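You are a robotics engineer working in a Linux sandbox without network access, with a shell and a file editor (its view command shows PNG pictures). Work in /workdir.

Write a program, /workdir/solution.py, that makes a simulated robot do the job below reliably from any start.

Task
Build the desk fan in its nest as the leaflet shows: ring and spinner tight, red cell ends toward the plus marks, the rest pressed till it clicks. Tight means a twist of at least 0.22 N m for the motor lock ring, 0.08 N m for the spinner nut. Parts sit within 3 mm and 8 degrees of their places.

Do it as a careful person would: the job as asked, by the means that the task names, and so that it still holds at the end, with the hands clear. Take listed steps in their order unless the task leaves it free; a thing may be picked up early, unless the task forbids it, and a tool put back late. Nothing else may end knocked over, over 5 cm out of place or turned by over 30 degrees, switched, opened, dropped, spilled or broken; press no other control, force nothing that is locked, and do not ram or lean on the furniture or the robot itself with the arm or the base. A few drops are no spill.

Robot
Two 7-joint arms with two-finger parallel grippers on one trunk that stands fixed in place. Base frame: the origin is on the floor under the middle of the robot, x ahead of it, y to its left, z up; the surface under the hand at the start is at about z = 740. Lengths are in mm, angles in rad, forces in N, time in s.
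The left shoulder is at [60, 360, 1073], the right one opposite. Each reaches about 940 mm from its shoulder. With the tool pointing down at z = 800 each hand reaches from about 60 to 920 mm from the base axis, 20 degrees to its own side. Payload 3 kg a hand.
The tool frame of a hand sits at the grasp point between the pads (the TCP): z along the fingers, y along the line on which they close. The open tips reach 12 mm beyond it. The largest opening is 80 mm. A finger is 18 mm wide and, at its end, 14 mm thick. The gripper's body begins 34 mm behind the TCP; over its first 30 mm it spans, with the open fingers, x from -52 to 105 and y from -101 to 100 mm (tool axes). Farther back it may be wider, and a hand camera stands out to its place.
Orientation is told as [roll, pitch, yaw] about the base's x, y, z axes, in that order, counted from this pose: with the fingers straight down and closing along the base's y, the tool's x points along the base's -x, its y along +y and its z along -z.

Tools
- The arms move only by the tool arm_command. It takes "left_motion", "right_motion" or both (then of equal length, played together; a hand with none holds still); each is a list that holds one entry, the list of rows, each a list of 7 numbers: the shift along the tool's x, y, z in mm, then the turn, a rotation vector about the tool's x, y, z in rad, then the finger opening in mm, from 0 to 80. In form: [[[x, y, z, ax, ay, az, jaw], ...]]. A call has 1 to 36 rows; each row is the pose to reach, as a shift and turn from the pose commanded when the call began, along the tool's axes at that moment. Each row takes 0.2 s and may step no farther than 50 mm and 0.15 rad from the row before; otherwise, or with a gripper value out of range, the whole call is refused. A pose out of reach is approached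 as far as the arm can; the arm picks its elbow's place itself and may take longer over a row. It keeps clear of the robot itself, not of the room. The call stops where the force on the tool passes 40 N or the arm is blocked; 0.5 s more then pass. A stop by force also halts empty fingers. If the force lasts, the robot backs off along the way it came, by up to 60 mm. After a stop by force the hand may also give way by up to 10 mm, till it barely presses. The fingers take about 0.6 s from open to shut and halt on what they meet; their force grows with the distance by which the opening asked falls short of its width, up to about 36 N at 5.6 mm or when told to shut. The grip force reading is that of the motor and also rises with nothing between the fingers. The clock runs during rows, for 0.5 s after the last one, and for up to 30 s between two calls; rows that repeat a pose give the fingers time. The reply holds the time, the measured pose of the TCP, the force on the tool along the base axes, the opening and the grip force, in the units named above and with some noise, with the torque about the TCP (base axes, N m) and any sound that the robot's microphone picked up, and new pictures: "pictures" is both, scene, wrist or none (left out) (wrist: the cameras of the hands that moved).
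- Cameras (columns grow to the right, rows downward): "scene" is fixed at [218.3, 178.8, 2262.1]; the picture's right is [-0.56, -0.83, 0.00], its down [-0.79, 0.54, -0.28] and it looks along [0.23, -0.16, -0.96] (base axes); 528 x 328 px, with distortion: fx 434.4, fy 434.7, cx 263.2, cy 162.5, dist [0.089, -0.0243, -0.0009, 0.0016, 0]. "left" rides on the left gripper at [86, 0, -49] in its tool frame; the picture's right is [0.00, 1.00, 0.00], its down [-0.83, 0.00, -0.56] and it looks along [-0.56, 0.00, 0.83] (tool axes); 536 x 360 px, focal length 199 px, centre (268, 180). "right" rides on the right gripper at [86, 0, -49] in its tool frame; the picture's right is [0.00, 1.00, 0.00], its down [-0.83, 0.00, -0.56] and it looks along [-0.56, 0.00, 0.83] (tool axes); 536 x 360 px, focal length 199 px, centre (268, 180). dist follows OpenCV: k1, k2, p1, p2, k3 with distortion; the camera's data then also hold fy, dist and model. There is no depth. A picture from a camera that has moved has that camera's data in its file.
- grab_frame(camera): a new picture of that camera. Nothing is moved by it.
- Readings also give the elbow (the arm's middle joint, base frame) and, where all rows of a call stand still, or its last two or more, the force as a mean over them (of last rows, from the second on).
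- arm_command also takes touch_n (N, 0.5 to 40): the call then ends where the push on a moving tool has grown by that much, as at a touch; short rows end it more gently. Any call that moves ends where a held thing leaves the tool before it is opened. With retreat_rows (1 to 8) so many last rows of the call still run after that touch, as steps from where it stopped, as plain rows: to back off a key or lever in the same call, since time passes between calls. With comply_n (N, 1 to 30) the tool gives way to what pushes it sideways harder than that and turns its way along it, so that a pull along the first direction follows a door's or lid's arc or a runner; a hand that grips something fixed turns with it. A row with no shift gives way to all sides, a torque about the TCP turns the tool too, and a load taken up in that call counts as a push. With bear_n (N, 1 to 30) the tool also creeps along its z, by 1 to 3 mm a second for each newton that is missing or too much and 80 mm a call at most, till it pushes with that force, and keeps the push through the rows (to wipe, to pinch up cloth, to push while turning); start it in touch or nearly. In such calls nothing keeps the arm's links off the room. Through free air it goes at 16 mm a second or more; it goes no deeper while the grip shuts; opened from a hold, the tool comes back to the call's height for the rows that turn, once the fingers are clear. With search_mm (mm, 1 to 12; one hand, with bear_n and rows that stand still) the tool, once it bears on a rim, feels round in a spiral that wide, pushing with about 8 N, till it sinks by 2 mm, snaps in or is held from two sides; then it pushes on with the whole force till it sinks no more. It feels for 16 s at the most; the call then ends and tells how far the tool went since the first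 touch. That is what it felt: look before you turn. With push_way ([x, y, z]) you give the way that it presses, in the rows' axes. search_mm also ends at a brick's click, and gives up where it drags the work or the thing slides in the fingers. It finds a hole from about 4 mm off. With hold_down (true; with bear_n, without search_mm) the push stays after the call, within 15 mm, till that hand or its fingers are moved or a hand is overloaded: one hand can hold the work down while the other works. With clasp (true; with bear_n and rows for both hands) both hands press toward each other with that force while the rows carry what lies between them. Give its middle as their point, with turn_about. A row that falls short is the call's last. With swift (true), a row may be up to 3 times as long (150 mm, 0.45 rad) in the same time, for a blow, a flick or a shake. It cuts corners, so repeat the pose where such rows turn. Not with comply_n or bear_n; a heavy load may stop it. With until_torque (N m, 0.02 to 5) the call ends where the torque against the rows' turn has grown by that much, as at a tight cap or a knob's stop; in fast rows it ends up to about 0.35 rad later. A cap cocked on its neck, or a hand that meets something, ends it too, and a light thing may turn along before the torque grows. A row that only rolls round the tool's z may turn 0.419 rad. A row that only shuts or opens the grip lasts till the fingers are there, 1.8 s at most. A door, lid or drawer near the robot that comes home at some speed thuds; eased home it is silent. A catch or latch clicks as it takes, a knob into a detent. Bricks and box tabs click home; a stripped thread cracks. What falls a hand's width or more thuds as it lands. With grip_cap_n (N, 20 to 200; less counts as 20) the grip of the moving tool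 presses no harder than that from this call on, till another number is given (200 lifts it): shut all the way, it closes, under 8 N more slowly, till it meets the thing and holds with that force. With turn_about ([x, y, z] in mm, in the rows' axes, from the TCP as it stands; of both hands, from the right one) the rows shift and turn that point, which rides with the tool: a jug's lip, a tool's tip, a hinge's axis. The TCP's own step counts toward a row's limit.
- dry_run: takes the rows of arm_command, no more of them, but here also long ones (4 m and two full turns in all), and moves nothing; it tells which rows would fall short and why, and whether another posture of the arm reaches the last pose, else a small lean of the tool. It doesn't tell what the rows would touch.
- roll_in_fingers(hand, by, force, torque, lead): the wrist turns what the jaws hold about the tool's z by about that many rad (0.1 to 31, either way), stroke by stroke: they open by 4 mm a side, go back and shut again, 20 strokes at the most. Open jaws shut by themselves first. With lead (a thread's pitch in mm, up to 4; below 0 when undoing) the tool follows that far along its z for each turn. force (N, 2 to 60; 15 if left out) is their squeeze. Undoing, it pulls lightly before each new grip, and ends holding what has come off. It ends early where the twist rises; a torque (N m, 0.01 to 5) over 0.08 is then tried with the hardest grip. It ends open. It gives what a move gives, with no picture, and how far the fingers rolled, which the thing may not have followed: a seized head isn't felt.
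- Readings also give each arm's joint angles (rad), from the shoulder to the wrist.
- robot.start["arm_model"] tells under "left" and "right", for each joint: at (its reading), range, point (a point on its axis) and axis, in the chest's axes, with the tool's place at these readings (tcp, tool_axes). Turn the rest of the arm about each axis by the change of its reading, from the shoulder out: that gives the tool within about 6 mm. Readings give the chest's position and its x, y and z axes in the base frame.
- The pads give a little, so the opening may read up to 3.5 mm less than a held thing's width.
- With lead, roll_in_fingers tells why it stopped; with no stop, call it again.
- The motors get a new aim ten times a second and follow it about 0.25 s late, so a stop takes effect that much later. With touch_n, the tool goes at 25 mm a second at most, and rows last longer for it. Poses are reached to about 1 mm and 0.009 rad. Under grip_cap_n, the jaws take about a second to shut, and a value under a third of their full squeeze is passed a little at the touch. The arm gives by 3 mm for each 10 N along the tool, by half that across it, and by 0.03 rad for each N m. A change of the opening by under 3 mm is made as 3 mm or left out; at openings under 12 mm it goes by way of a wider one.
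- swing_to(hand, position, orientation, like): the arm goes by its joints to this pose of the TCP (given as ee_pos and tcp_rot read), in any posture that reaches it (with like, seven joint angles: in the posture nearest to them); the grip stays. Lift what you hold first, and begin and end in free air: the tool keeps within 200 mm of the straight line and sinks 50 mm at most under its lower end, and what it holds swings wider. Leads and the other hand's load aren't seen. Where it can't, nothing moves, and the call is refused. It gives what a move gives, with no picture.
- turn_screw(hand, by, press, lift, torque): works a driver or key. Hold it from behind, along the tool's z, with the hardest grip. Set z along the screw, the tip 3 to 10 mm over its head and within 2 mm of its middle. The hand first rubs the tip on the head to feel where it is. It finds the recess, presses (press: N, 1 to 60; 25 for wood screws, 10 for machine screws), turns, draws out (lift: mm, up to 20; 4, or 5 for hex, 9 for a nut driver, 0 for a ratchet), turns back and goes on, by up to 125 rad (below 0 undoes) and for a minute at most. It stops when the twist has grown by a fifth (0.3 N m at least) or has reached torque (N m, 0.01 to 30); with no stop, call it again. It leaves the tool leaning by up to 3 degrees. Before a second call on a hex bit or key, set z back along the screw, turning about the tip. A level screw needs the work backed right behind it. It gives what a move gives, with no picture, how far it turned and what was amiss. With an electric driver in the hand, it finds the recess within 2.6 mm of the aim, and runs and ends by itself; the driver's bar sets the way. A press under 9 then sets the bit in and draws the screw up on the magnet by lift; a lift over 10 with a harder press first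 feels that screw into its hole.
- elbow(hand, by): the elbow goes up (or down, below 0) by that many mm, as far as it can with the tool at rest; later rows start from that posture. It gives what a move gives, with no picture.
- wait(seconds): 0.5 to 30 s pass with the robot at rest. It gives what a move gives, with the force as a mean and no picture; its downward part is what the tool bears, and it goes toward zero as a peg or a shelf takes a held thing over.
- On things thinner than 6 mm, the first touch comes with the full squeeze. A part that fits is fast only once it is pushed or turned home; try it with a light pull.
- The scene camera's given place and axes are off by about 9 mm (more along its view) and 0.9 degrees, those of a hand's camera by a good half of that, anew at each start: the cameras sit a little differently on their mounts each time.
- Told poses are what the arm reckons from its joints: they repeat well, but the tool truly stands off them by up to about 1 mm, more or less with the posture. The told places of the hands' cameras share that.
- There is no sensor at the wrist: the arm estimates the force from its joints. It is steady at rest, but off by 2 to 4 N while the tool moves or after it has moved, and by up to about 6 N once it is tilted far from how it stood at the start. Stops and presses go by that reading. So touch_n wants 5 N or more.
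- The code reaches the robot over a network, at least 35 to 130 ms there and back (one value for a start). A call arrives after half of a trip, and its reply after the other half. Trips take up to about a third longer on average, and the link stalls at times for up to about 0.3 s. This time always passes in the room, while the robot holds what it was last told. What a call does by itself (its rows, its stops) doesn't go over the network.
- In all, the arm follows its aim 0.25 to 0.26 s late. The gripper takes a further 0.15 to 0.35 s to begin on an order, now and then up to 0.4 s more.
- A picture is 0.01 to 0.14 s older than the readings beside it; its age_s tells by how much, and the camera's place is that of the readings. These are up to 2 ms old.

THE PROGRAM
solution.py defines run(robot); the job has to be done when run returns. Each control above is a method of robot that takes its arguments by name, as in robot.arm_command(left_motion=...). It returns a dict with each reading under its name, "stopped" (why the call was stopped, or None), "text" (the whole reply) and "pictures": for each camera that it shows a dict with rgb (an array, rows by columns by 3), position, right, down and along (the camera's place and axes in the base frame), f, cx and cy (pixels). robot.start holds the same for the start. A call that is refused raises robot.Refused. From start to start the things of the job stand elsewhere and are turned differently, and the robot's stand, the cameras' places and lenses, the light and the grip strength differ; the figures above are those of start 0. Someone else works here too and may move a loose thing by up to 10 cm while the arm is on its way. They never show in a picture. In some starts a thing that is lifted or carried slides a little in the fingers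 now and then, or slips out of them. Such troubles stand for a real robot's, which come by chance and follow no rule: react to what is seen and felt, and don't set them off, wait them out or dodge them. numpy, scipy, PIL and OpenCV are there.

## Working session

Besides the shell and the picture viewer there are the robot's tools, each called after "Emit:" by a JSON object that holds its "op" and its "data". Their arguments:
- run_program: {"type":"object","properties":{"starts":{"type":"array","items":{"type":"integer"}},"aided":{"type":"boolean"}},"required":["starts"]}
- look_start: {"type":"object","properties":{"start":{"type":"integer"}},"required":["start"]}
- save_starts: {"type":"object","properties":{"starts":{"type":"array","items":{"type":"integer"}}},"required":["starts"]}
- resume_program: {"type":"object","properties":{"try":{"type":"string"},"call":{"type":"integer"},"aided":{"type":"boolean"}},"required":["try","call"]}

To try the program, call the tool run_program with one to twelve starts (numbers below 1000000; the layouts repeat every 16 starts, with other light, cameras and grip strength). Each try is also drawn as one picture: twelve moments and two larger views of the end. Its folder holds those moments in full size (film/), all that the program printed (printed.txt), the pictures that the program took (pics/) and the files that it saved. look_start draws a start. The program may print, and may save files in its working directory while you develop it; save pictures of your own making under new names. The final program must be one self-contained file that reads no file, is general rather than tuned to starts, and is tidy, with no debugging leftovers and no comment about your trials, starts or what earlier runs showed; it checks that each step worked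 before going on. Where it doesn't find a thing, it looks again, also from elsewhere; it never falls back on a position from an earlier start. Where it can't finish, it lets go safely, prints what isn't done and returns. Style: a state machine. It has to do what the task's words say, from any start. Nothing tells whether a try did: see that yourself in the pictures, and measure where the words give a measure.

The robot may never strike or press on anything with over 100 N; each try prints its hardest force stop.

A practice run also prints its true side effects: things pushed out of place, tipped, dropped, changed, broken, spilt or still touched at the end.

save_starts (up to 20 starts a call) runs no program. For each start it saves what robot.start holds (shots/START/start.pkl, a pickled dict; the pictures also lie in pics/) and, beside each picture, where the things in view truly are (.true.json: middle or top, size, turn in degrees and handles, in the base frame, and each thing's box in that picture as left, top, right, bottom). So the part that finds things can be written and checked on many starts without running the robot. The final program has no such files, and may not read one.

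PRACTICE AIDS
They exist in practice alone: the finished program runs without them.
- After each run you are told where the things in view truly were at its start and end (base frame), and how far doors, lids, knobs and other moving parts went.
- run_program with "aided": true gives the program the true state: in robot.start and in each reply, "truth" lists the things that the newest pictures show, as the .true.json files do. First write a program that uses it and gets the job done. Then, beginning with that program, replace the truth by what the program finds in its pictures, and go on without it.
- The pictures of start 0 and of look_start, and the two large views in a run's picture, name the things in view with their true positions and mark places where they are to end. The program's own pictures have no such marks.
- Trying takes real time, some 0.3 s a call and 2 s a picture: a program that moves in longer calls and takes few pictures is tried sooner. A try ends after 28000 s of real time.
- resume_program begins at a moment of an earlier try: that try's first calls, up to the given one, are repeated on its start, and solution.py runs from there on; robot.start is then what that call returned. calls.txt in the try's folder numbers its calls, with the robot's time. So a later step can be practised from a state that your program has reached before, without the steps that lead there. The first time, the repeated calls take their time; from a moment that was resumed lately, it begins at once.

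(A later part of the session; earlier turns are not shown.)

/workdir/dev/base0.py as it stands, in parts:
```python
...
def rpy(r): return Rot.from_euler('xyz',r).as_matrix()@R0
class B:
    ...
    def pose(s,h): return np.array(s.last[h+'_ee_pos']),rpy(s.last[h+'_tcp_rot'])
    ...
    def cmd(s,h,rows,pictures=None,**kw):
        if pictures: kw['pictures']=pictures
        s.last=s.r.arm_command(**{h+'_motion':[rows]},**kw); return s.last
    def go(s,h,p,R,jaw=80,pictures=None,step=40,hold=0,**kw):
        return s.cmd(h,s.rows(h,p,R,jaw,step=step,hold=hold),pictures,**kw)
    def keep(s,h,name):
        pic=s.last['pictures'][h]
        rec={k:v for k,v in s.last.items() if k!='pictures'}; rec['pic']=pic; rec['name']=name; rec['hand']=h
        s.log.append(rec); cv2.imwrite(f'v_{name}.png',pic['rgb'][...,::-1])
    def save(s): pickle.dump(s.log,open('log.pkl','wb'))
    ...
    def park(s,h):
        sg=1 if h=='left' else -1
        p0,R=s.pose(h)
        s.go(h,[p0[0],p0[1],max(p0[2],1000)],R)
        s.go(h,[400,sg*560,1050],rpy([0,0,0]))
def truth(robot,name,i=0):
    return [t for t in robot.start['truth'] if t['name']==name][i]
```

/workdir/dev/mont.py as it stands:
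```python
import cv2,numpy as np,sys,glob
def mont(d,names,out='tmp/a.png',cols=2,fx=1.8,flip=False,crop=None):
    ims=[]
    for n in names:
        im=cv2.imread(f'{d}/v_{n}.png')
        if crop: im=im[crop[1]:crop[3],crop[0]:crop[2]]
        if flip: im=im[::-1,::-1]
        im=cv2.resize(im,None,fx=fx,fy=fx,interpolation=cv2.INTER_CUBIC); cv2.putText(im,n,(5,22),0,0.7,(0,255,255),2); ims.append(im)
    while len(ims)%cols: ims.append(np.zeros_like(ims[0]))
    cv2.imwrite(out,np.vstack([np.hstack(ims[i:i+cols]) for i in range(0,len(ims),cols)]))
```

View /workdir/tmp/a.png

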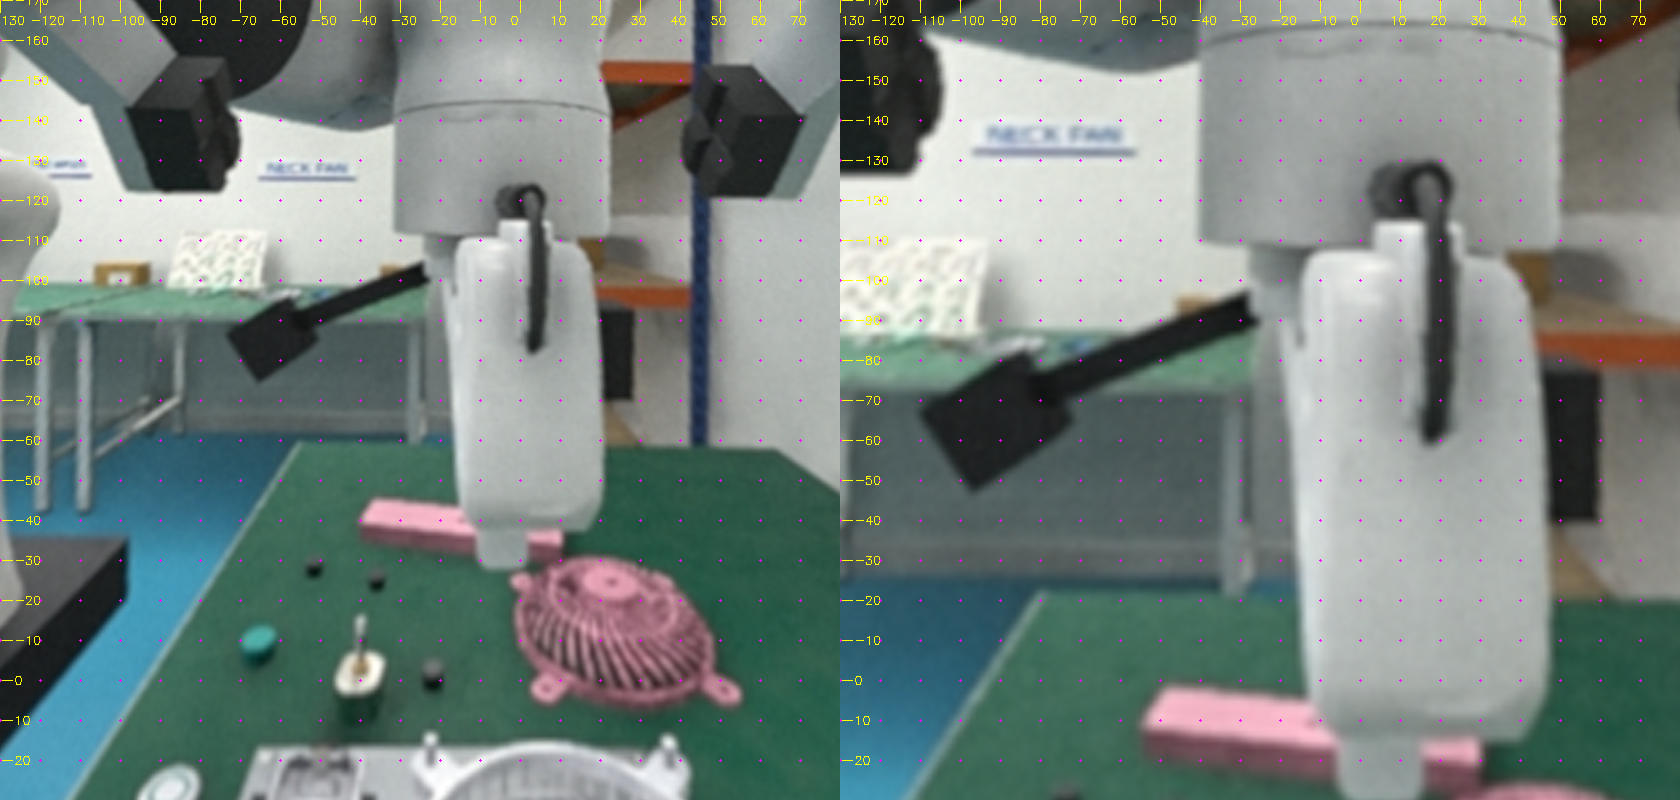

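```bash
cd /workdir; cat > dev/mech.py <<'E'
def show(b,h,tag=''):
    r=b.last
    extra=[l for l in r['text'].split('\n') if not l.startswith(('left_','right_','chest','clock','stops so')) and 'joints allow' not in l]
    print(f"{tag} t={r['clock']} p={r[h+'_ee_pos']} r={r[h+'_tcp_rot']} F={r[h+'_ft_force']} Tz={r[h+'_torque'][2]} w={r[h+'_grip_width']}",' | '.join(extra))
def V(y): return rpy([0,0,y])
def near(y,ref,per): return ref+(y-ref+per/2)%per-per/2
def pick(b,h,xy,ztip,yaw,w,name,zs=870):
    p0,R=b.pose(h)
    b.go(h,[p0[0],p0[1],max(p0[2],zs)],R,b.last[h+'_grip_width'])
    b.go(h,[*xy,zs],V(yaw),min(80,w+24))
    b.go(h,[*xy,ztip+12+25],V(yaw),min(80,w+24),step=25)
    b.go(h,[*xy,ztip+12],V(yaw),min(80,w+24),step=10)
    b.cmd(h,[[0,0,0,0,0,0,0]]*3,'wrist'); show(b,h,name+' gripped'); b.keep(h,name+'_g')
    z=b.last[h+'_ee_pos'][2]
    b.go(h,[*xy,zs],V(yaw),0,step=25)
    return z-740
def bring(b,h,xy,z,R,name,zs=870):
    b.go(h,[*xy,zs],R,0,step=30); b.go(h,[*xy,z+12],R,0,step=20); b.go(h,[*xy,z],R,0,'wrist',step=6); show(b,h,name+' hover'); b.keep(h,name+'_h')
def bear(b,h,f,name,n=10,jaw=0,**kw):
    b.cmd(h,[[0,0,0,0,0,0,jaw]]*n,bear_n=f,**kw); show(b,h,f'{name} bear {f} {kw}')
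def release(b,h,w,name,zs=870):
    b.cmd(h,[[0,0,0,0,0,0,w]]*3); p,R=b.pose(h)
    b.go(h,[p[0],p[1],p[2]+35],R,w,'wrist',step=15); b.keep(h,name+'_r')
    b.go(h,[p[0],p[1],zs],R,w)
E
cat dev/base0.py dev/mech.py > solution.py; cat >> solution.py <<'E'
def run(robot):
    b=B(robot); H=(535,130); F=(411,130)
    b.park('right'); h='left'
    t=truth(robot,'fan motor'); g=pick(b,h,t['centre'][:2],757,near(np.radians(t['yaw']-90),-0.5,np.pi),28,'motor')
    bring(b,h,H,763+g+5,V(0),'motor')
    for f in (5,10,20,30): bear(b,h,f,'motor')
    release(b,h,44,'motor'); b.park(h); h='right'
    t=truth(robot,'motor lock ring'); g=pick(b,h,t['centre'][:2],746,0.5,53,'ring')
    bring(b,h,H,778+g,V(0.8),'ring')
    bear(b,h,5,'ring')
    for i in range(4):
        b.last=robot.roll_in_fingers(hand=h,by=6.3,force=30,torque=0.3,lead=2.0); show(b,h,'roll')
    release(b,h,75,'ring')
    t=truth(robot,'fan propeller'); g=pick(b,h,t['centre'][:2],756,0.5,30,'prop')
    bring(b,h,H,807+g+4,V(0.8),'prop')
    for f in (5,10,20,30): bear(b,h,f,'prop')
    release(b,h,45,'prop')
    b.save()
E
```

```text
(no output)
```

Emit:
{"op": "run_program", "data": {"starts": [9], "aided": true}}

```text
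start 9: the program ran to its end; ended at 208 s after 53 calls; force stops 1, the hardest at 40 N; side effects: none; picture: runs/007_start9/film.png
truly, at the start (base frame, mm): fan motor middle [425.0, 284.0, 769.0], turned 172.0 degrees; fan propeller middle [609.0, -114.0, 750.0], turned -72.0 degrees; front guard middle [614.0, 356.0, 763.0], turned 180.0 degrees; speed board middle [629.0, -283.0, 756.0], turned 70.0 degrees; motor lock ring middle [452.0, -113.0, 750.0], turned 51.0 degrees; spinner nut middle [301.0, -192.0, 747.0], turned 172.0 degrees; centre cap middle [330.0, 214.0, 745.0], turned 79.0 degrees; retaining cap middle [363.0, 432.0, 746.0], turned -15.0 degrees; retaining cap middle [412.0, -20.0, 746.0], turned -159.0 degrees; retaining cap middle [422.0, 413.0, 746.0], turned -41.0 degrees; retaining cap middle [473.0, 302.0, 746.0], turned 162.0 degrees; battery cell middle [655.0, 13.0, 749.0], turned -101.0 degrees; battery cell middle [383.0, -312.0, 749.0], turned 172.0 degrees; foot cover middle [499.0, 494.0, 750.0], turned 169.0 degrees; speed knob middle [344.0, 328.0, 748.0], turned 35.0 degrees; desk fan leaflet middle [863.0, 17.0, 873.0], turned -91.0 degrees
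truly, at the end (base frame, mm): fan motor middle [535.0, 131.0, 778.0], turned -91.0 degrees; fan propeller middle [538.0, 129.0, 788.0], turned -55.0 degrees; front guard middle [614.0, 356.0, 763.0], turned 180.0 degrees; speed board middle [629.0, -283.0, 756.0], turned 70.0 degrees; motor lock ring middle [536.0, 131.0, 766.0], turned -69.0 degrees; spinner nut middle [301.0, -192.0, 747.0], turned 172.0 degrees; centre cap middle [330.0, 214.0, 745.0], turned 79.0 degrees; retaining cap middle [363.0, 432.0, 746.0], turned -15.0 degrees; retaining cap middle [412.0, -20.0, 746.0], turned -159.0 degrees; retaining cap middle [422.0, 413.0, 746.0], turned -41.0 degrees; retaining cap middle [473.0, 302.0, 746.0], turned 162.0 degrees; battery cell middle [655.0, 13.0, 749.0], turned -101.0 degrees; battery cell middle [383.0, -312.0, 749.0], turned 172.0 degrees; foot cover middle [499.0, 494.0, 750.0], turned 169.0 degrees; speed knob middle [344.0, 328.0, 748.0], turned 35.0 degrees; desk fan body middle [499.0, 131.0, 773.0], turned -90.0 degrees
motor gripped t=13.1 p=[424.9, 284.3, 769.4] r=[0.005, 0.001, -1.708] F=[-0.6, 0.5, 0.2] Tz=-0.03 w=27.2 
motor hover t=20.9 p=[534.8, 129.8, 796.5] r=[0.003, 0.002, -0.002] F=[-1.0, -0.7, -1.2] Tz=-0.03 w=27.2 
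motor bear 5 {} t=23.5 p=[535.3, 129.2, 778.2] r=[0.003, 0.002, -0.002] F=[-1.0, 0.1, 0.9] Tz=0.05 w=27.2 
motor bear 10 {} t=26.1 p=[535.3, 129.2, 778.1] r=[0.003, 0.002, -0.002] F=[-3.6, 1.4, 8.8] Tz=0.06 w=27.2 
motor bear 20 {} t=28.8 p=[535.7, 129.4, 777.6] r=[0.002, -0.002, -0.003] F=[-7.4, 1.8, 20.4] Tz=0.06 w=27.2 
motor bear 30 {} t=31.4 p=[536.0, 129.6, 774.3] r=[0.0, -0.004, -0.001] F=[-6.6, 3.8, 28.5] Tz=0.17 w=27.2 
ring gripped t=51.1 p=[451.1, -112.6, 757.8] r=[-0.007, 0.003, 0.503] F=[0.3, -0.4, 1.3] Tz=-0.07 w=51.7 
ring hover t=57.7 p=[534.5, 129.8, 795.6] r=[0.001, 0.0, 0.799] F=[-0.5, 0.5, 0.7] Tz=0.1 w=51.7 
ring bear 5 {} t=60.3 p=[534.7, 129.8, 785.4] r=[0.001, 0.0, 0.799] F=[-0.9, 0.6, 1.4] Tz=-0.05 w=51.7 
roll t=89.5 p=[535.1, 129.2, 783.1] r=[-0.005, 0.0, 0.779] F=[1.1, -0.5, 0.2] Tz=-0.01 w=65.6 fingers rolled: 6.301 | strokes: 4
roll t=119.2 p=[535.3, 128.6, 781.9] r=[-0.014, 0.005, 0.759] F=[0.5, 1.3, 0.1] Tz=0.02 w=65.6 fingers rolled: 6.301 | strokes: 4
roll t=149.9 p=[535.2, 128.9, 780.7] r=[-0.016, 0.011, 0.745] F=[-0.5, -0.4, 0.5] Tz=-0.18 w=65.6 fingers rolled: 6.301 | strokes: 4
roll t=175.2 p=[535.0, 128.7, 780.2] r=[-0.014, 0.014, 1.571] F=[-0.3, -1.0, 1.2] Tz=-0.1 w=65.6 fingers rolled: 2.164 | strokes: 4 | stopped: the twist at the wrist rose to the torque asked for
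prop gripped t=186.5 p=[608.5, -113.9, 767.4] r=[0.005, -0.002, 0.498] F=[0.0, 1.2, 2.7] Tz=0.0 w=31.3 
prop hover t=192.8 p=[535.0, 129.8, 838.1] r=[0.003, 0.002, 0.805] F=[-1.1, 0.6, 1.7] Tz=0.06 w=31.3 
prop bear 5 {} t=195.4 p=[535.1, 130.2, 831.7] r=[0.003, 0.002, 0.805] F=[-1.9, -0.4, 5.6] Tz=0.0 w=31.3 
prop bear 10 {} t=198.0 p=[535.2, 130.1, 808.6] r=[0.002, 0.002, 0.805] F=[0.3, -0.6, 0.9] Tz=0.03 w=31.3 
prop bear 20 {} t=200.6 p=[535.6, 130.4, 805.7] r=[0.002, -0.003, 0.804] F=[-3.9, -6.4, 20.0] Tz=-0.02 w=31.3 
prop bear 30 {} t=203.2 p=[535.6, 130.5, 805.6] r=[0.0, -0.005, 0.804] F=[-7.6, -10.2, 29.7] Tz=-0.02 w=31.3
```

```bash
cd /workdir; python3 -c "
import sys; sys.path.insert(0,'dev')
from mont import *
d='runs/007_start9'
mont(d,['motor_g','motor_h','motor_r','ring_g','ring_h','ring_r','prop_g','prop_h','prop_r'],cols=3,fx=1.9,crop=(100,110,436,360))
"; cat runs/007_start9/calls.txt | tr '\n' ';'
```

```text
1 1.3 s arm_command;2 4.5 s arm_command;3 5.3 s arm_command;4 8.7 s arm_command;5 10.1 s arm_command;6 11.3 s arm_command;7 13.1 s arm_command;8 14.8 s arm_command;9 18.3 s arm_command;10 19.7 s arm_command;11 20.9 s arm_command;12 23.5 s arm_command;13 26.1 s arm_command;14 28.8 s arm_command;15 31.4 s arm_command;16 32.9 s arm_command;17 34.2 s arm_command;18 35.3 s arm_command;19 36.7 s arm_command;20 40.5 s arm_command;21 41.3 s arm_command;22 45.3 s arm_command;23 46.7 s arm_command;24 48.8 s arm_command;25 51.1 s arm_command;26 52.7 s arm_command;27 55.1 s arm_command;28 56.5 s arm_command;29 57.7 s arm_command;30 60.3 s arm_command;31 89.5 s roll_in_fingers;32 119.2 s roll_in_fingers;33 149.9 s roll_in_fingers;34 175.2 s roll_in_fingers;35 176.8 s arm_command;36 178.0 s arm_command;37 179.1 s arm_command;38 179.9 s arm_command;39 182.3 s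 arm_command;40 183.7 s arm_command;41 184.9 s arm_command;42 186.5 s arm_command;43 188.2 s arm_command;44 190.6 s arm_command;45 191.6 s arm_command;46 192.8 s arm_command;47 195.4 s arm_command;48 198.0 s arm_command;49 200.6 s arm_command;50 203.2 s arm_command;51 205.8 s arm_command;52 207.0 s arm_command;53 208.1 s arm_command;
```

View /workdir/tmp/a.png

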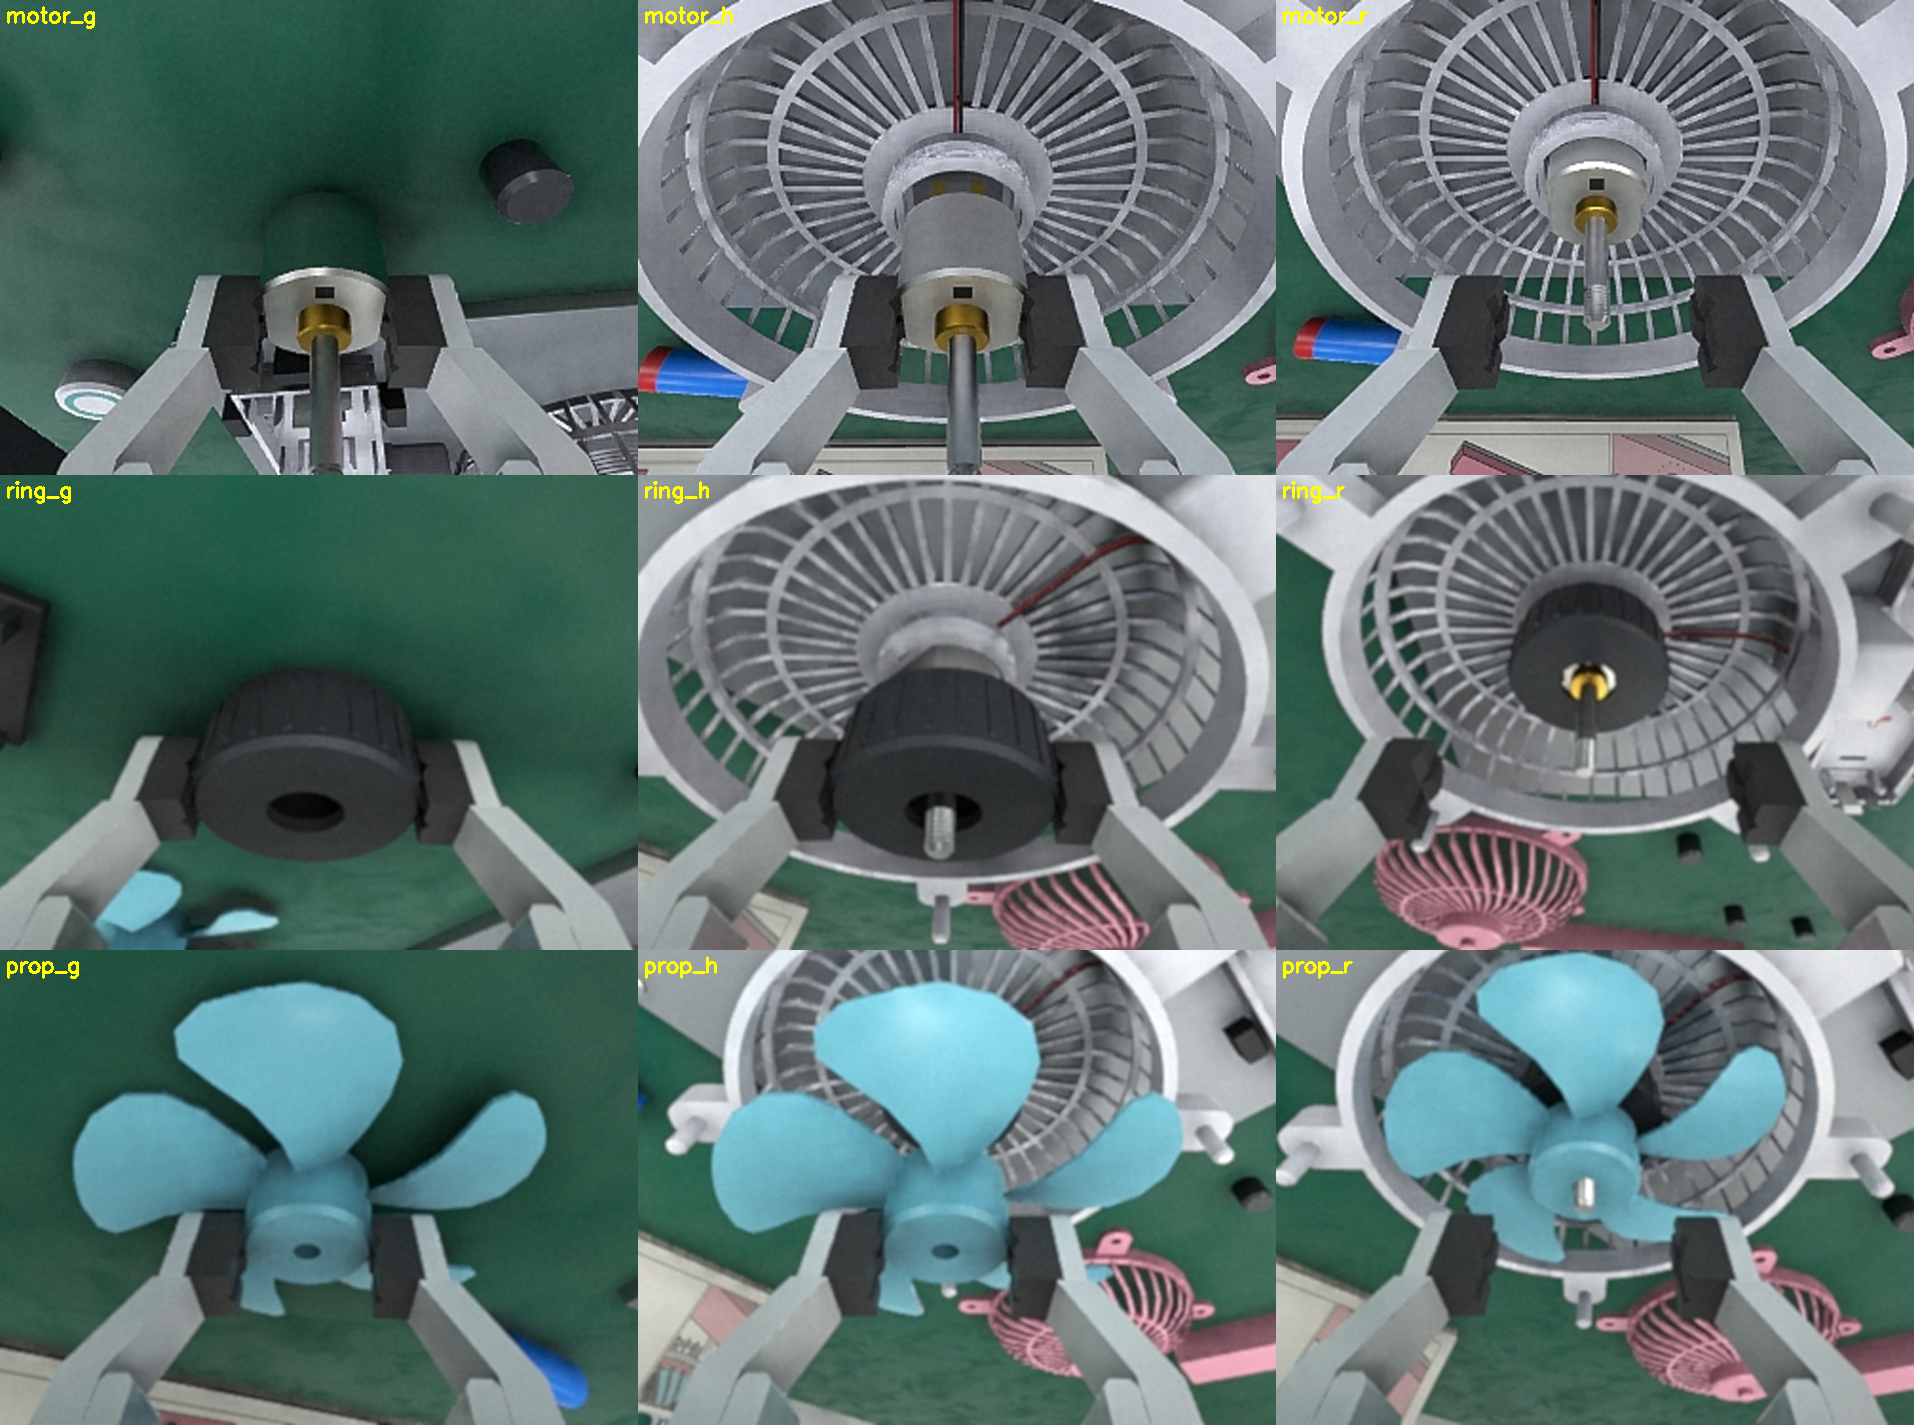

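```bash
cd /workdir; python3 - <<'E'
import re
s=open('dev/base0.py').read()
s=s.replace("s.last=s.r.arm_command(**{h+'_motion':[rows]},**kw); return s.last","""s.last=s.r.arm_command(**{h+'_motion':[rows]},**kw)
        if s.last['stopped'] and 'touch_n' not in kw: print('   STOP',s.last['clock'],s.last['stopped'])
        ks=[k for k in s.last if 'sound' in k or 'heard' in k or 'click' in str(s.last[k]) and k not in('text','pictures')]
        if ks: print('   SOUND',s.last['clock'],{k:s.last[k] for k in ks})
        return s.last""")
open('dev/base0.py','w').write(s)
E
cat dev/base0.py dev/mech.py > solution.py; cat >> solution.py <<'E'
def run(robot):
    b=B(robot); H=(536,130.5); F=(412,130.5); h='right'
    g=pick(b,h,(301,-192),744,0.5,26,'nut')
    bring(b,h,H,807+g+4,V(0.8),'nut')
    bear(b,h,5,'nut'); bear(b,h,5,'nut')
    for i in range(6):
        b.last=robot.roll_in_fingers(hand=h,by=6.3,force=20,torque=0.12,lead=1.0); show(b,h,'roll')
        if 'twist' in b.last['text']: break
    release(b,h,45,'nut'); b.park(h); h='left'
    g=pick(b,h,(614,356),772,0,42,'guard')
    bring(b,h,H,799+g+4,V(0),'guard')
    for f in (5,10,20,25): bear(b,h,f,'guard')
    release(b,h,60,'guard',880)
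    g=pick(b,h,(330,214),742,0,30,'ccap',zs=880)
    bring(b,h,H,832+g+4,V(0),'ccap',zs=880)
    for f in (5,10,15,20,25): bear(b,h,f,'ccap')
    print(b.last['text'])
    release(b,h,45,'ccap',880)
    for xy,(sx,sy) in zip([(363,432),(422,413)],[(-1,1),(1,1)]):
        g=pick(b,h,xy,743,0,16,'cap',zs=880)
        P=(H[0]+61.5*sx,H[1]+61.5*sy); yaw=-np.pi/4 if sx<0 else -np.pi*3/4
        bring(b,h,P,799+g+4,V(yaw),f'cap{sx}',zs=880)
        for f in (5,10,15,20,25): bear(b,h,f,'cap')
        release(b,h,26,f'cap{sx}',880)
    b.save()
E
```

```text
(no output)
```

Emit:
{"op": "resume_program", "data": {"try": "007_start9", "call": 53, "aided": true}}

```text
start 9: the program ran to its end; ended at 552 s after 89 calls; force stops 1, the hardest at 40 N; side effects: none; picture: runs/008_start9/film.png
truly, at the start (base frame, mm): fan motor middle [425.0, 284.0, 769.0], turned 172.0 degrees; fan propeller middle [609.0, -114.0, 750.0], turned -72.0 degrees; front guard middle [614.0, 356.0, 763.0], turned 180.0 degrees; speed board middle [629.0, -283.0, 756.0], turned 70.0 degrees; motor lock ring middle [452.0, -113.0, 750.0], turned 51.0 degrees; spinner nut middle [301.0, -192.0, 747.0], turned 172.0 degrees; centre cap middle [330.0, 214.0, 745.0], turned 79.0 degrees; retaining cap middle [363.0, 432.0, 746.0], turned -15.0 degrees; retaining cap middle [412.0, -20.0, 746.0], turned -159.0 degrees; retaining cap middle [422.0, 413.0, 746.0], turned -41.0 degrees; retaining cap middle [473.0, 302.0, 746.0], turned 162.0 degrees; battery cell middle [655.0, 13.0, 749.0], turned -101.0 degrees; battery cell middle [383.0, -312.0, 749.0], turned 172.0 degrees; foot cover middle [499.0, 494.0, 750.0], turned 169.0 degrees; speed knob middle [344.0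, 328.0, 748.0], turned 35.0 degrees; desk fan leaflet middle [863.0, 17.0, 873.0], turned -91.0 degrees
truly, at the end (base frame, mm): fan propeller middle [537.0, 127.0, 788.0], turned -53.0 degrees; front guard middle [534.0, 130.0, 809.0], turned 180.0 degrees; speed board middle [629.0, -283.0, 756.0], turned 70.0 degrees; motor lock ring middle [535.0, 129.0, 766.0], turned -69.0 degrees; spinner nut middle [534.0, 129.0, 806.0], turned -168.0 degrees; centre cap middle [534.0, 130.0, 832.0], turned 79.0 degrees; retaining cap middle [473.0, 191.0, 797.0], turned -56.0 degrees; retaining cap middle [412.0, -20.0, 746.0], turned -159.0 degrees; retaining cap middle [596.0, 191.0, 797.0], turned -171.0 degrees; retaining cap middle [473.0, 302.0, 746.0], turned 162.0 degrees; battery cell middle [655.0, 13.0, 749.0], turned -101.0 degrees; battery cell middle [383.0, -312.0, 749.0], turned 172.0 degrees; foot cover middle [499.0, 494.0, 750.0], turned 169.0 degrees; speed knob middle [344.0, 328.0, 748.0], turned 35.0 degrees; desk fan body middle [498.0, 129.0, 773.0], turned -90.0 degrees; desk fan leaflet middle [863.0, 17.0, 873.0], turned -91.0 degrees
=-0.09 w=28.9 
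clock: 481.1
left_ee_pos: [536.5, 130.1, 839.3]
left_tcp_rot: [0.0, -0.004, 0.007]
left_ft_force: [-6.2, 3.9, 23.8]
left_mean force: [-7.01, 4.37, 24.13]
left_torque: [-0.04, -0.15, -0.09]
left_grip_width: 28.9
left_grasp_force: 36.3
left_joint angles: [0.929, 0.384, -0.452, 2.288, 0.33, 0.525, 0.225]
left_elbow: [201.1, 232.0, 1338.0]
right_ee_pos: [400.2, -559.9, 1051.6]
right_tcp_rot: [0.002, -0.004, 0.005]
right_ft_force: [-0.8, 0.3, 0.8]
right_mean force: [-0.76, 0.28, 0.83]
right_torque: [-0.04, -0.11, -0.12]
right_grip_width: 79.9
right_grasp_force: 0.1
right_joint angles: [-1.377, -0.635, 0.785, 2.557, 0.49, 1.114, -0.935]
right_elbow: [89.9, -211.1, 1361.9]
left joints allow a turn about the tool's z of: [4.712, -2.269]
chest position: [-0.5, -0.0, 1073.1]
chest axes: [[1.0, 0.0, 0.0005], [0.0, 1.0, 0.0], [-0.0005, 0.0, 1.0]]
stops so far: 1, the hardest at 40 N
cap gripped t=493.9 p=[363.5, 432.7, 754.8] r=[0.002, 0.002, -0.003] F=[-1.7, 1.7, 0.4] Tz=-0.12 w=15.0 
cap-1 hover t=500.9 p=[475.0, 191.9, 818.6] r=[-0.003, -0.002, -0.785] F=[-3.1, 0.6, -0.2] Tz=-0.05 w=15.0 
cap bear 5 {} t=503.6 p=[474.1, 192.1, 807.8] r=[-0.003, -0.002, -0.785] F=[-3.0, 0.2, 0.6] Tz=-0.12 w=15.0 
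   SOUND 506.2 {'heard': 'snap'}
cap bear 10 {} t=506.2 p=[473.8, 191.8, 803.8] r=[-0.005, 0.0, -0.785] F=[-6.6, 1.2, 10.0] Tz=0.05 w=15.0 heard: snap
cap bear 15 {} t=508.8 p=[474.0, 191.6, 803.7] r=[-0.005, -0.002, -0.785] F=[-8.5, 2.0, 15.9] Tz=0.06 w=15.0 
cap bear 20 {} t=511.4 p=[474.0, 191.6, 803.5] r=[-0.005, -0.003, -0.784] F=[-10.7, 2.4, 21.6] Tz=0.07 w=15.0 
cap bear 25 {} t=514.0 p=[474.1, 191.2, 802.6] r=[-0.002, 0.0, -0.782] F=[-9.0, 3.5, 23.3] Tz=0.1 w=15.0 
cap gripped t=525.6 p=[422.6, 413.1, 755.3] r=[0.0, 0.004, -0.005] F=[-0.7, -1.1, 0.6] Tz=0.01 w=15.0 
cap1 hover t=534.1 p=[597.1, 192.2, 818.9] r=[-0.003, -0.005, -2.358] F=[-0.1, -0.5, 0.5] Tz=-0.11 w=15.0 
cap bear 5 {} t=536.8 p=[597.0, 191.9, 806.4] r=[-0.004, -0.007, -2.356] F=[-2.2, -1.5, 4.2] Tz=-0.04 w=15.0 
   SOUND 539.4 {'heard': 'snap'}
cap bear 10 {} t=539.4 p=[597.3, 191.6, 805.1] r=[-0.002, -0.002, -2.358] F=[-5.8, 0.4, 11.3] Tz=-0.08 w=15.0 heard: snap
cap bear 15 {} t=542.0 p=[597.9, 192.1, 804.5] r=[-0.002, -0.003, -2.356] F=[-6.4, 1.2, 15.5] Tz=-0.09 w=15.0 
cap bear 20 {} t=544.6 p=[600.8, 194.0, 790.8] r=[0.0, -0.005, -2.358] F=[2.5, 3.6, 15.6] Tz=-0.12 w=15.0 
cap bear 25 {} t=547.2 p=[601.2, 194.0, 790.0] r=[0.002, -0.019, -2.36] F=[0.0, 4.2, 24.0] Tz=-0.12 w=15.0
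```

```bash
cd /workdir; head -34 runs/008_start9/printed.txt | cut -c1-220; python3 -c "
import sys; sys.path.insert(0,'dev')
from mont import *
d='runs/008_start9'
mont(d,['nut_h','nut_r','guard_g','guard_h','guard_r','ccap_h','ccap_r','cap-1_h','cap1_r'],cols=3,fx=1.6,crop=(68,70,468,360))
"; tail -3 runs/008_start9/calls.txt | tr '\n' ';'
```

```text
nut gripped t=218.1 p=[301.3, -191.4, 755.7] r=[-0.005, 0.0, 0.504] F=[0.8, 0.8, 0.7] Tz=0.02 w=24.8 
nut hover t=225.2 p=[536.2, 130.9, 826.8] r=[0.002, 0.0, 0.799] F=[-0.9, 0.0, 1.0] Tz=-0.08 w=24.8 
nut bear 5 {} t=228.0 p=[535.8, 131.0, 820.6] r=[-0.002, 0.0, 0.8] F=[-2.8, -1.2, 4.9] Tz=0.12 w=24.8 
nut bear 5 {} t=230.6 p=[535.8, 131.0, 820.6] r=[-0.002, -0.002, 0.8] F=[-2.1, -0.5, 3.6] Tz=0.1 w=24.8 
roll t=259.3 p=[534.0, 130.5, 820.0] r=[-0.004, -0.009, 0.773] F=[-0.6, 0.5, -0.3] Tz=-0.01 w=39.1 fingers rolled: 6.301 | strokes: 4
roll t=289.1 p=[534.2, 130.9, 818.8] r=[-0.014, -0.014, 0.763] F=[-0.4, -0.7, 1.5] Tz=0.01 w=39.1 fingers rolled: 6.301 | strokes: 4
roll t=318.8 p=[534.3, 130.7, 817.9] r=[-0.024, -0.018, 0.744] F=[0.2, 0.6, 1.5] Tz=0.01 w=39.1 fingers rolled: 6.301 | strokes: 4
roll t=348.4 p=[534.0, 130.3, 816.9] r=[-0.035, -0.014, 0.717] F=[0.8, -0.1, 0.8] Tz=0.09 w=39.1 fingers rolled: 6.301 | strokes: 4
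roll t=378.3 p=[534.5, 130.0, 815.5] r=[-0.049, -0.01, 0.698] F=[-0.3, 1.1, 0.8] Tz=-0.01 w=39.1 fingers rolled: 6.301 | strokes: 4
roll t=416.1 p=[534.4, 130.3, 815.1] r=[-0.054, -0.011, 0.803] F=[-0.9, 0.8, 0.3] Tz=-0.14 w=39.1 fingers rolled: 5.637 | strokes: 5 | stopped: the twist at the wrist rose to the torque asked for
guard gripped t=434.0 p=[613.8, 356.0, 785.1] r=[-0.007, -0.001, 0.002] F=[-2.7, 0.3, 4.5] Tz=-0.41 w=40.8 
guard hover t=439.9 p=[536.0, 130.4, 847.6] r=[0.0, 0.004, -0.002] F=[-3.4, -0.4, 0.1] Tz=0.03 w=40.8 
guard bear 5 {} t=442.6 p=[535.6, 130.1, 834.3] r=[0.0, 0.002, -0.002] F=[-1.8, -0.3, -0.3] Tz=0.0 w=40.8 
guard bear 10 {} t=445.2 p=[535.8, 130.3, 831.0] r=[-0.003, 0.0, 0.0] F=[-4.5, -0.2, 10.4] Tz=-0.01 w=40.8 
guard bear 20 {} t=447.8 p=[536.0, 130.3, 830.7] r=[0.0, 0.0, -0.002] F=[-7.8, 2.2, 20.2] Tz=0.09 w=40.8 
guard bear 25 {} t=450.4 p=[536.2, 130.3, 830.5] r=[-0.002, -0.002, -0.002] F=[-9.2, 2.4, 25.2] Tz=0.12 w=40.8 
ccap gripped t=461.9 p=[329.9, 214.1, 754.0] r=[0.002, -0.005, 0.007] F=[-0.5, -0.2, -0.6] Tz=-0.18 w=28.9 
ccap hover t=468.1 p=[535.9, 130.6, 849.6] r=[0.004, 0.0, 0.005] F=[-1.0, 0.6, 1.3] Tz=-0.03 w=28.9 
ccap bear 5 {} t=470.7 p=[535.8, 130.4, 841.6] r=[0.004, -0.002, 0.007] F=[-2.6, 1.2, 5.6] Tz=0.0 w=28.9 
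   SOUND 473.3 {'heard': 'snap'}
ccap bear 10 {} t=473.3 p=[536.1, 130.3, 840.2] r=[0.005, -0.002, 0.005] F=[-4.4, 2.2, 7.7] Tz=-0.03 w=28.9 heard: snap
ccap bear 15 {} t=475.9 p=[536.1, 130.3, 840.2] r=[0.005, -0.002, 0.005] F=[-6.9, 3.7, 15.2] Tz=-0.04 w=28.9 
ccap bear 20 {} t=478.5 p=[536.2, 130.2, 840.0] r=[0.002, -0.003, 0.005] F=[-8.2, 4.7, 19.8] Tz=-0.05 w=28.9 
ccap bear 25 {} t=481.1 p=[536.5, 130.1, 839.3] r=[0.0, -0.004, 0.007] F=[-6.2, 3.9, 23.8] Tz=-0.09 w=28.9 
clock: 481.1
left_ee_pos: [536.5, 130.1, 839.3]
left_tcp_rot: [0.0, -0.004, 0.007]
left_ft_force: [-6.2, 3.9, 23.8]
left_mean force: [-7.01, 4.37, 24.13]
left_torque: [-0.04, -0.15, -0.09]
left_grip_width: 28.9
left_grasp_force: 36.3
left_joint angles: [0.929, 0.384, -0.452, 2.288, 0.33, 0.525, 0.225]
left_elbow: [201.1, 232.0, 1338.0]
140 550.2 s arm_command;141 551.4 s arm_command;142 552.4 s arm_command;
```

View /workdir/tmp/a.png

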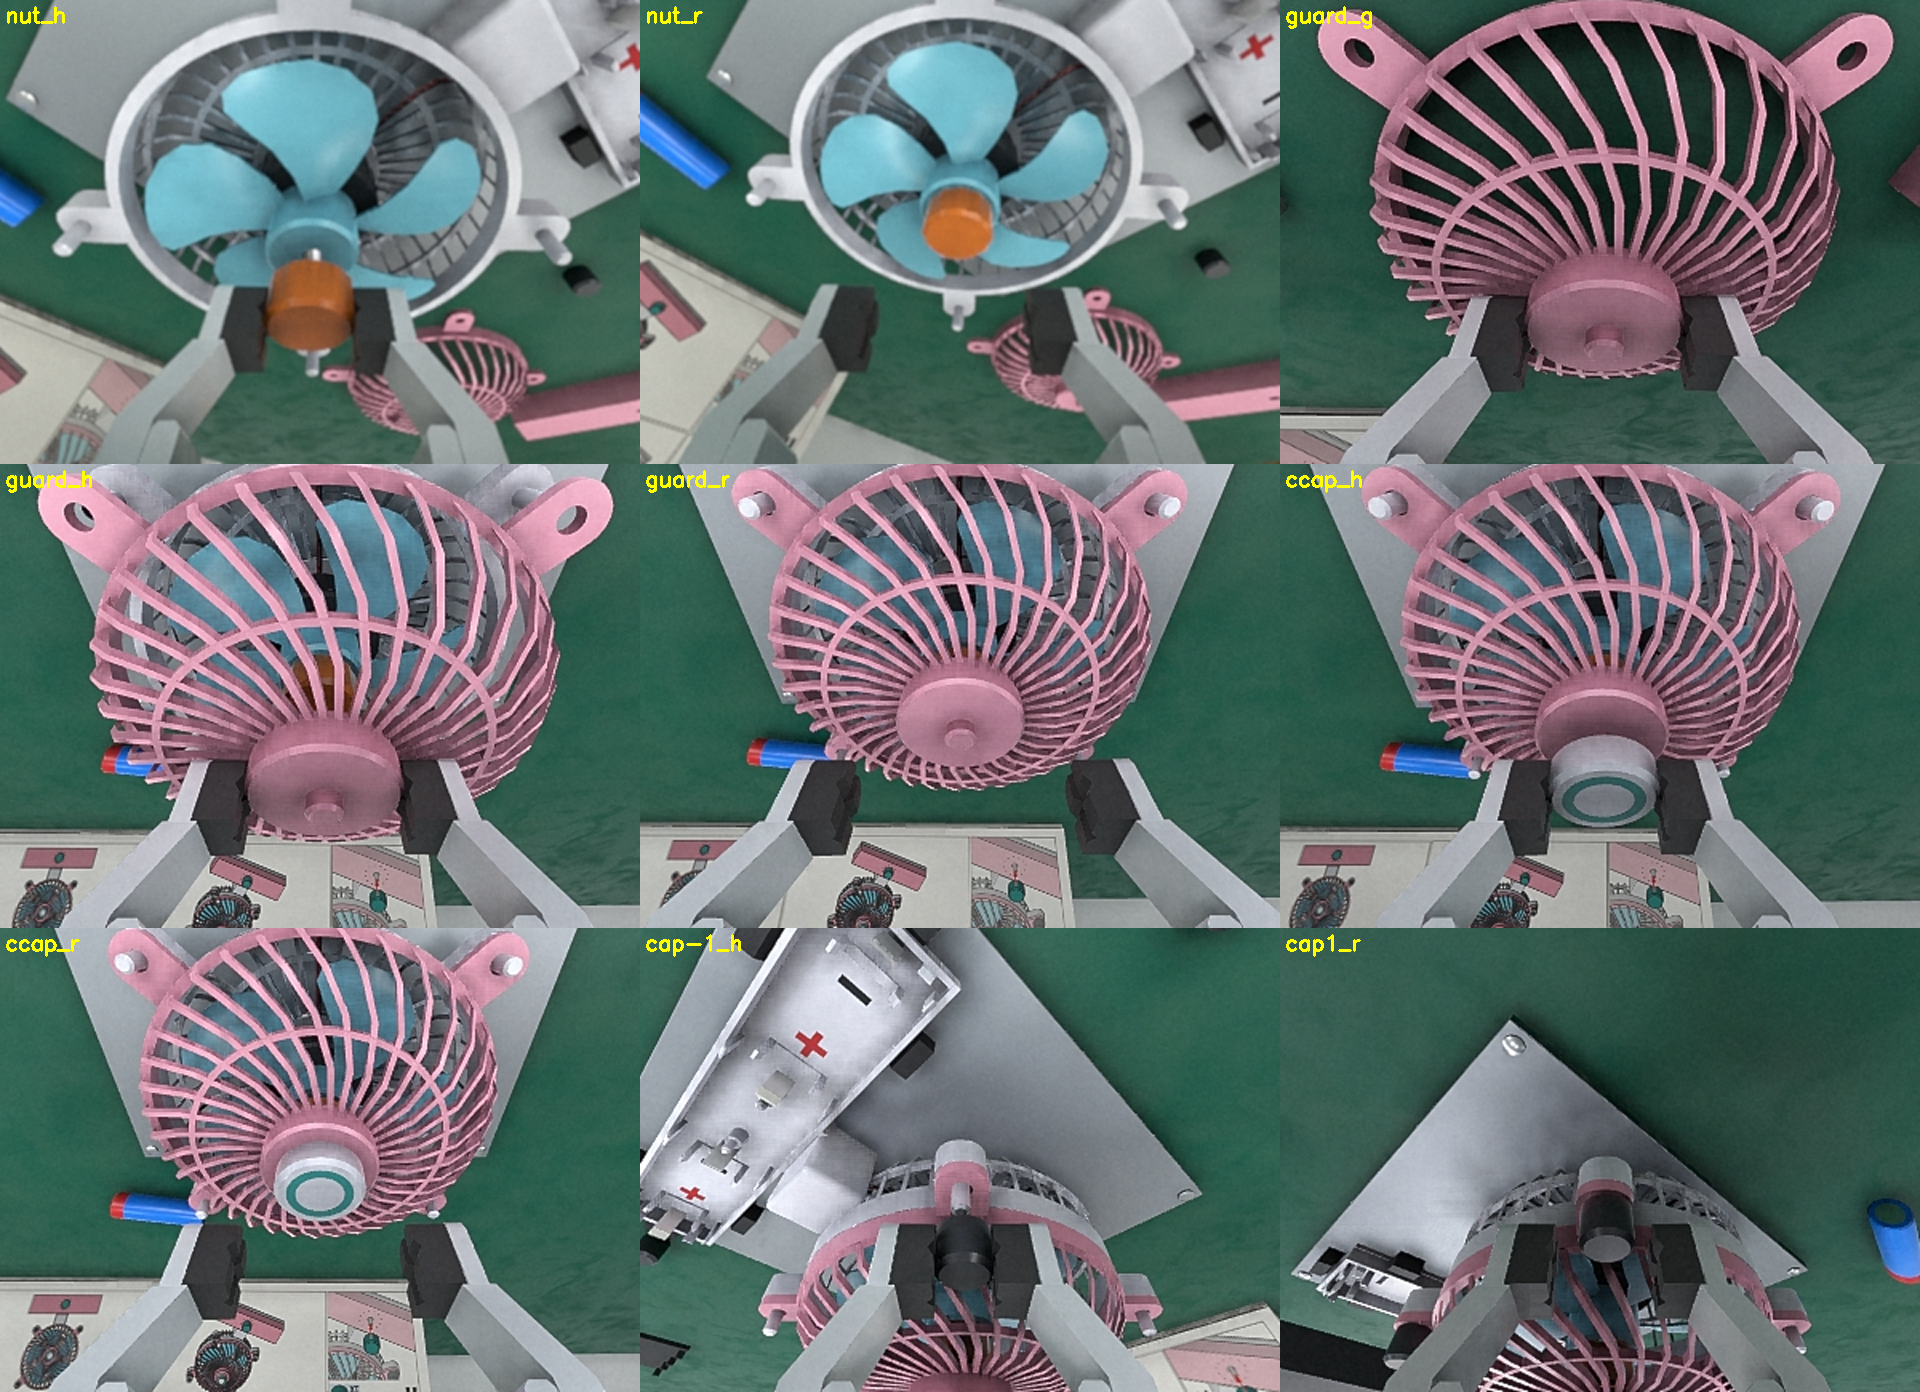

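```bash
cd /workdir; cat dev/base0.py dev/mech.py > solution.py; cat >> solution.py <<'E'
def push(b,h,xy,z,R,name,fs):
    b.go(h,[*xy,850],R,0); b.go(h,[*xy,z+12+12],R,0,step=20); b.go(h,[*xy,z+12+3],R,0,step=6)
    for f in fs: bear(b,h,f,name+' push',n=6)
    b.go(h,[*xy,z+50],R,0,step=10); b.go(h,[*xy,z+50],R,60,'wrist',hold=2); b.keep(h,name+'_p')
def run(robot):
    b=B(robot); H=(535,130); F=(411,130)
    b.park('left'); h='right'
    g=pick(b,h,(383,-312),745,np.radians(172),18,'cell',zs=850)
    bring(b,h,(F[0],F[1]-59),762+g+4,V(np.pi/2),'cell',zs=850)
    for f in (4,8,12,16): bear(b,h,f,'cell',n=6)
    release(b,h,24,'cell',zs=850)
    push(b,h,(F[0],F[1]-59),775,V(0),'cell',(5,15,25))
    g=pick(b,h,(655,13),745,np.radians(79),18,'cell2',zs=850)
    bring(b,h,(F[0],F[1]+59),762+g+4,V(np.pi/2),'cell2',zs=850)
    for f in (4,): bear(b,h,f,'cell2',n=8)
    release(b,h,24,'cell2',zs=850)
    push(b,h,(F[0],F[1]+59),775,V(0),'cell2',(5,10,15,20))
    g=pick(b,h,(629,-283),746,np.radians(-20),14,'board',zs=850)
    bring(b,h,F,762+g+4,V(0),'board',zs=850)
    for f in (4,8,12,16): bear(b,h,f,'board',n=6)
    release(b,h,19,'board',zs=850)
    push(b,h,F,792,V(0),'board',(5,15,25))
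    b.park(h); h='left'
    a=np.radians(169); c=np.array([499,494])+60*np.array([np.cos(a),np.sin(a)])
    g=pick(b,h,c,752,np.radians(-11),48,'cover',zs=860)
    bring(b,h,(F[0],F[1]+60),788+g,V(-np.pi/2),'cover',zs=860)
    for f in (4,4,8,12): bear(b,h,f,'cover',n=6)
    release(b,h,58,'cover')
    push(b,h,(F[0],F[1]+22),785,V(0),'cover',(5,10,15,20,25,30))
    g=pick(b,h,(344,328),744,0,24,'knob',zs=850)
    bring(b,h,F,787+g+4,V(0),'knob',zs=850)
    for f in (4,8,12,16): bear(b,h,f,'knob',n=6)
    release(b,h,36,'knob')
    b.save()
E
```

```text
(no output)
```

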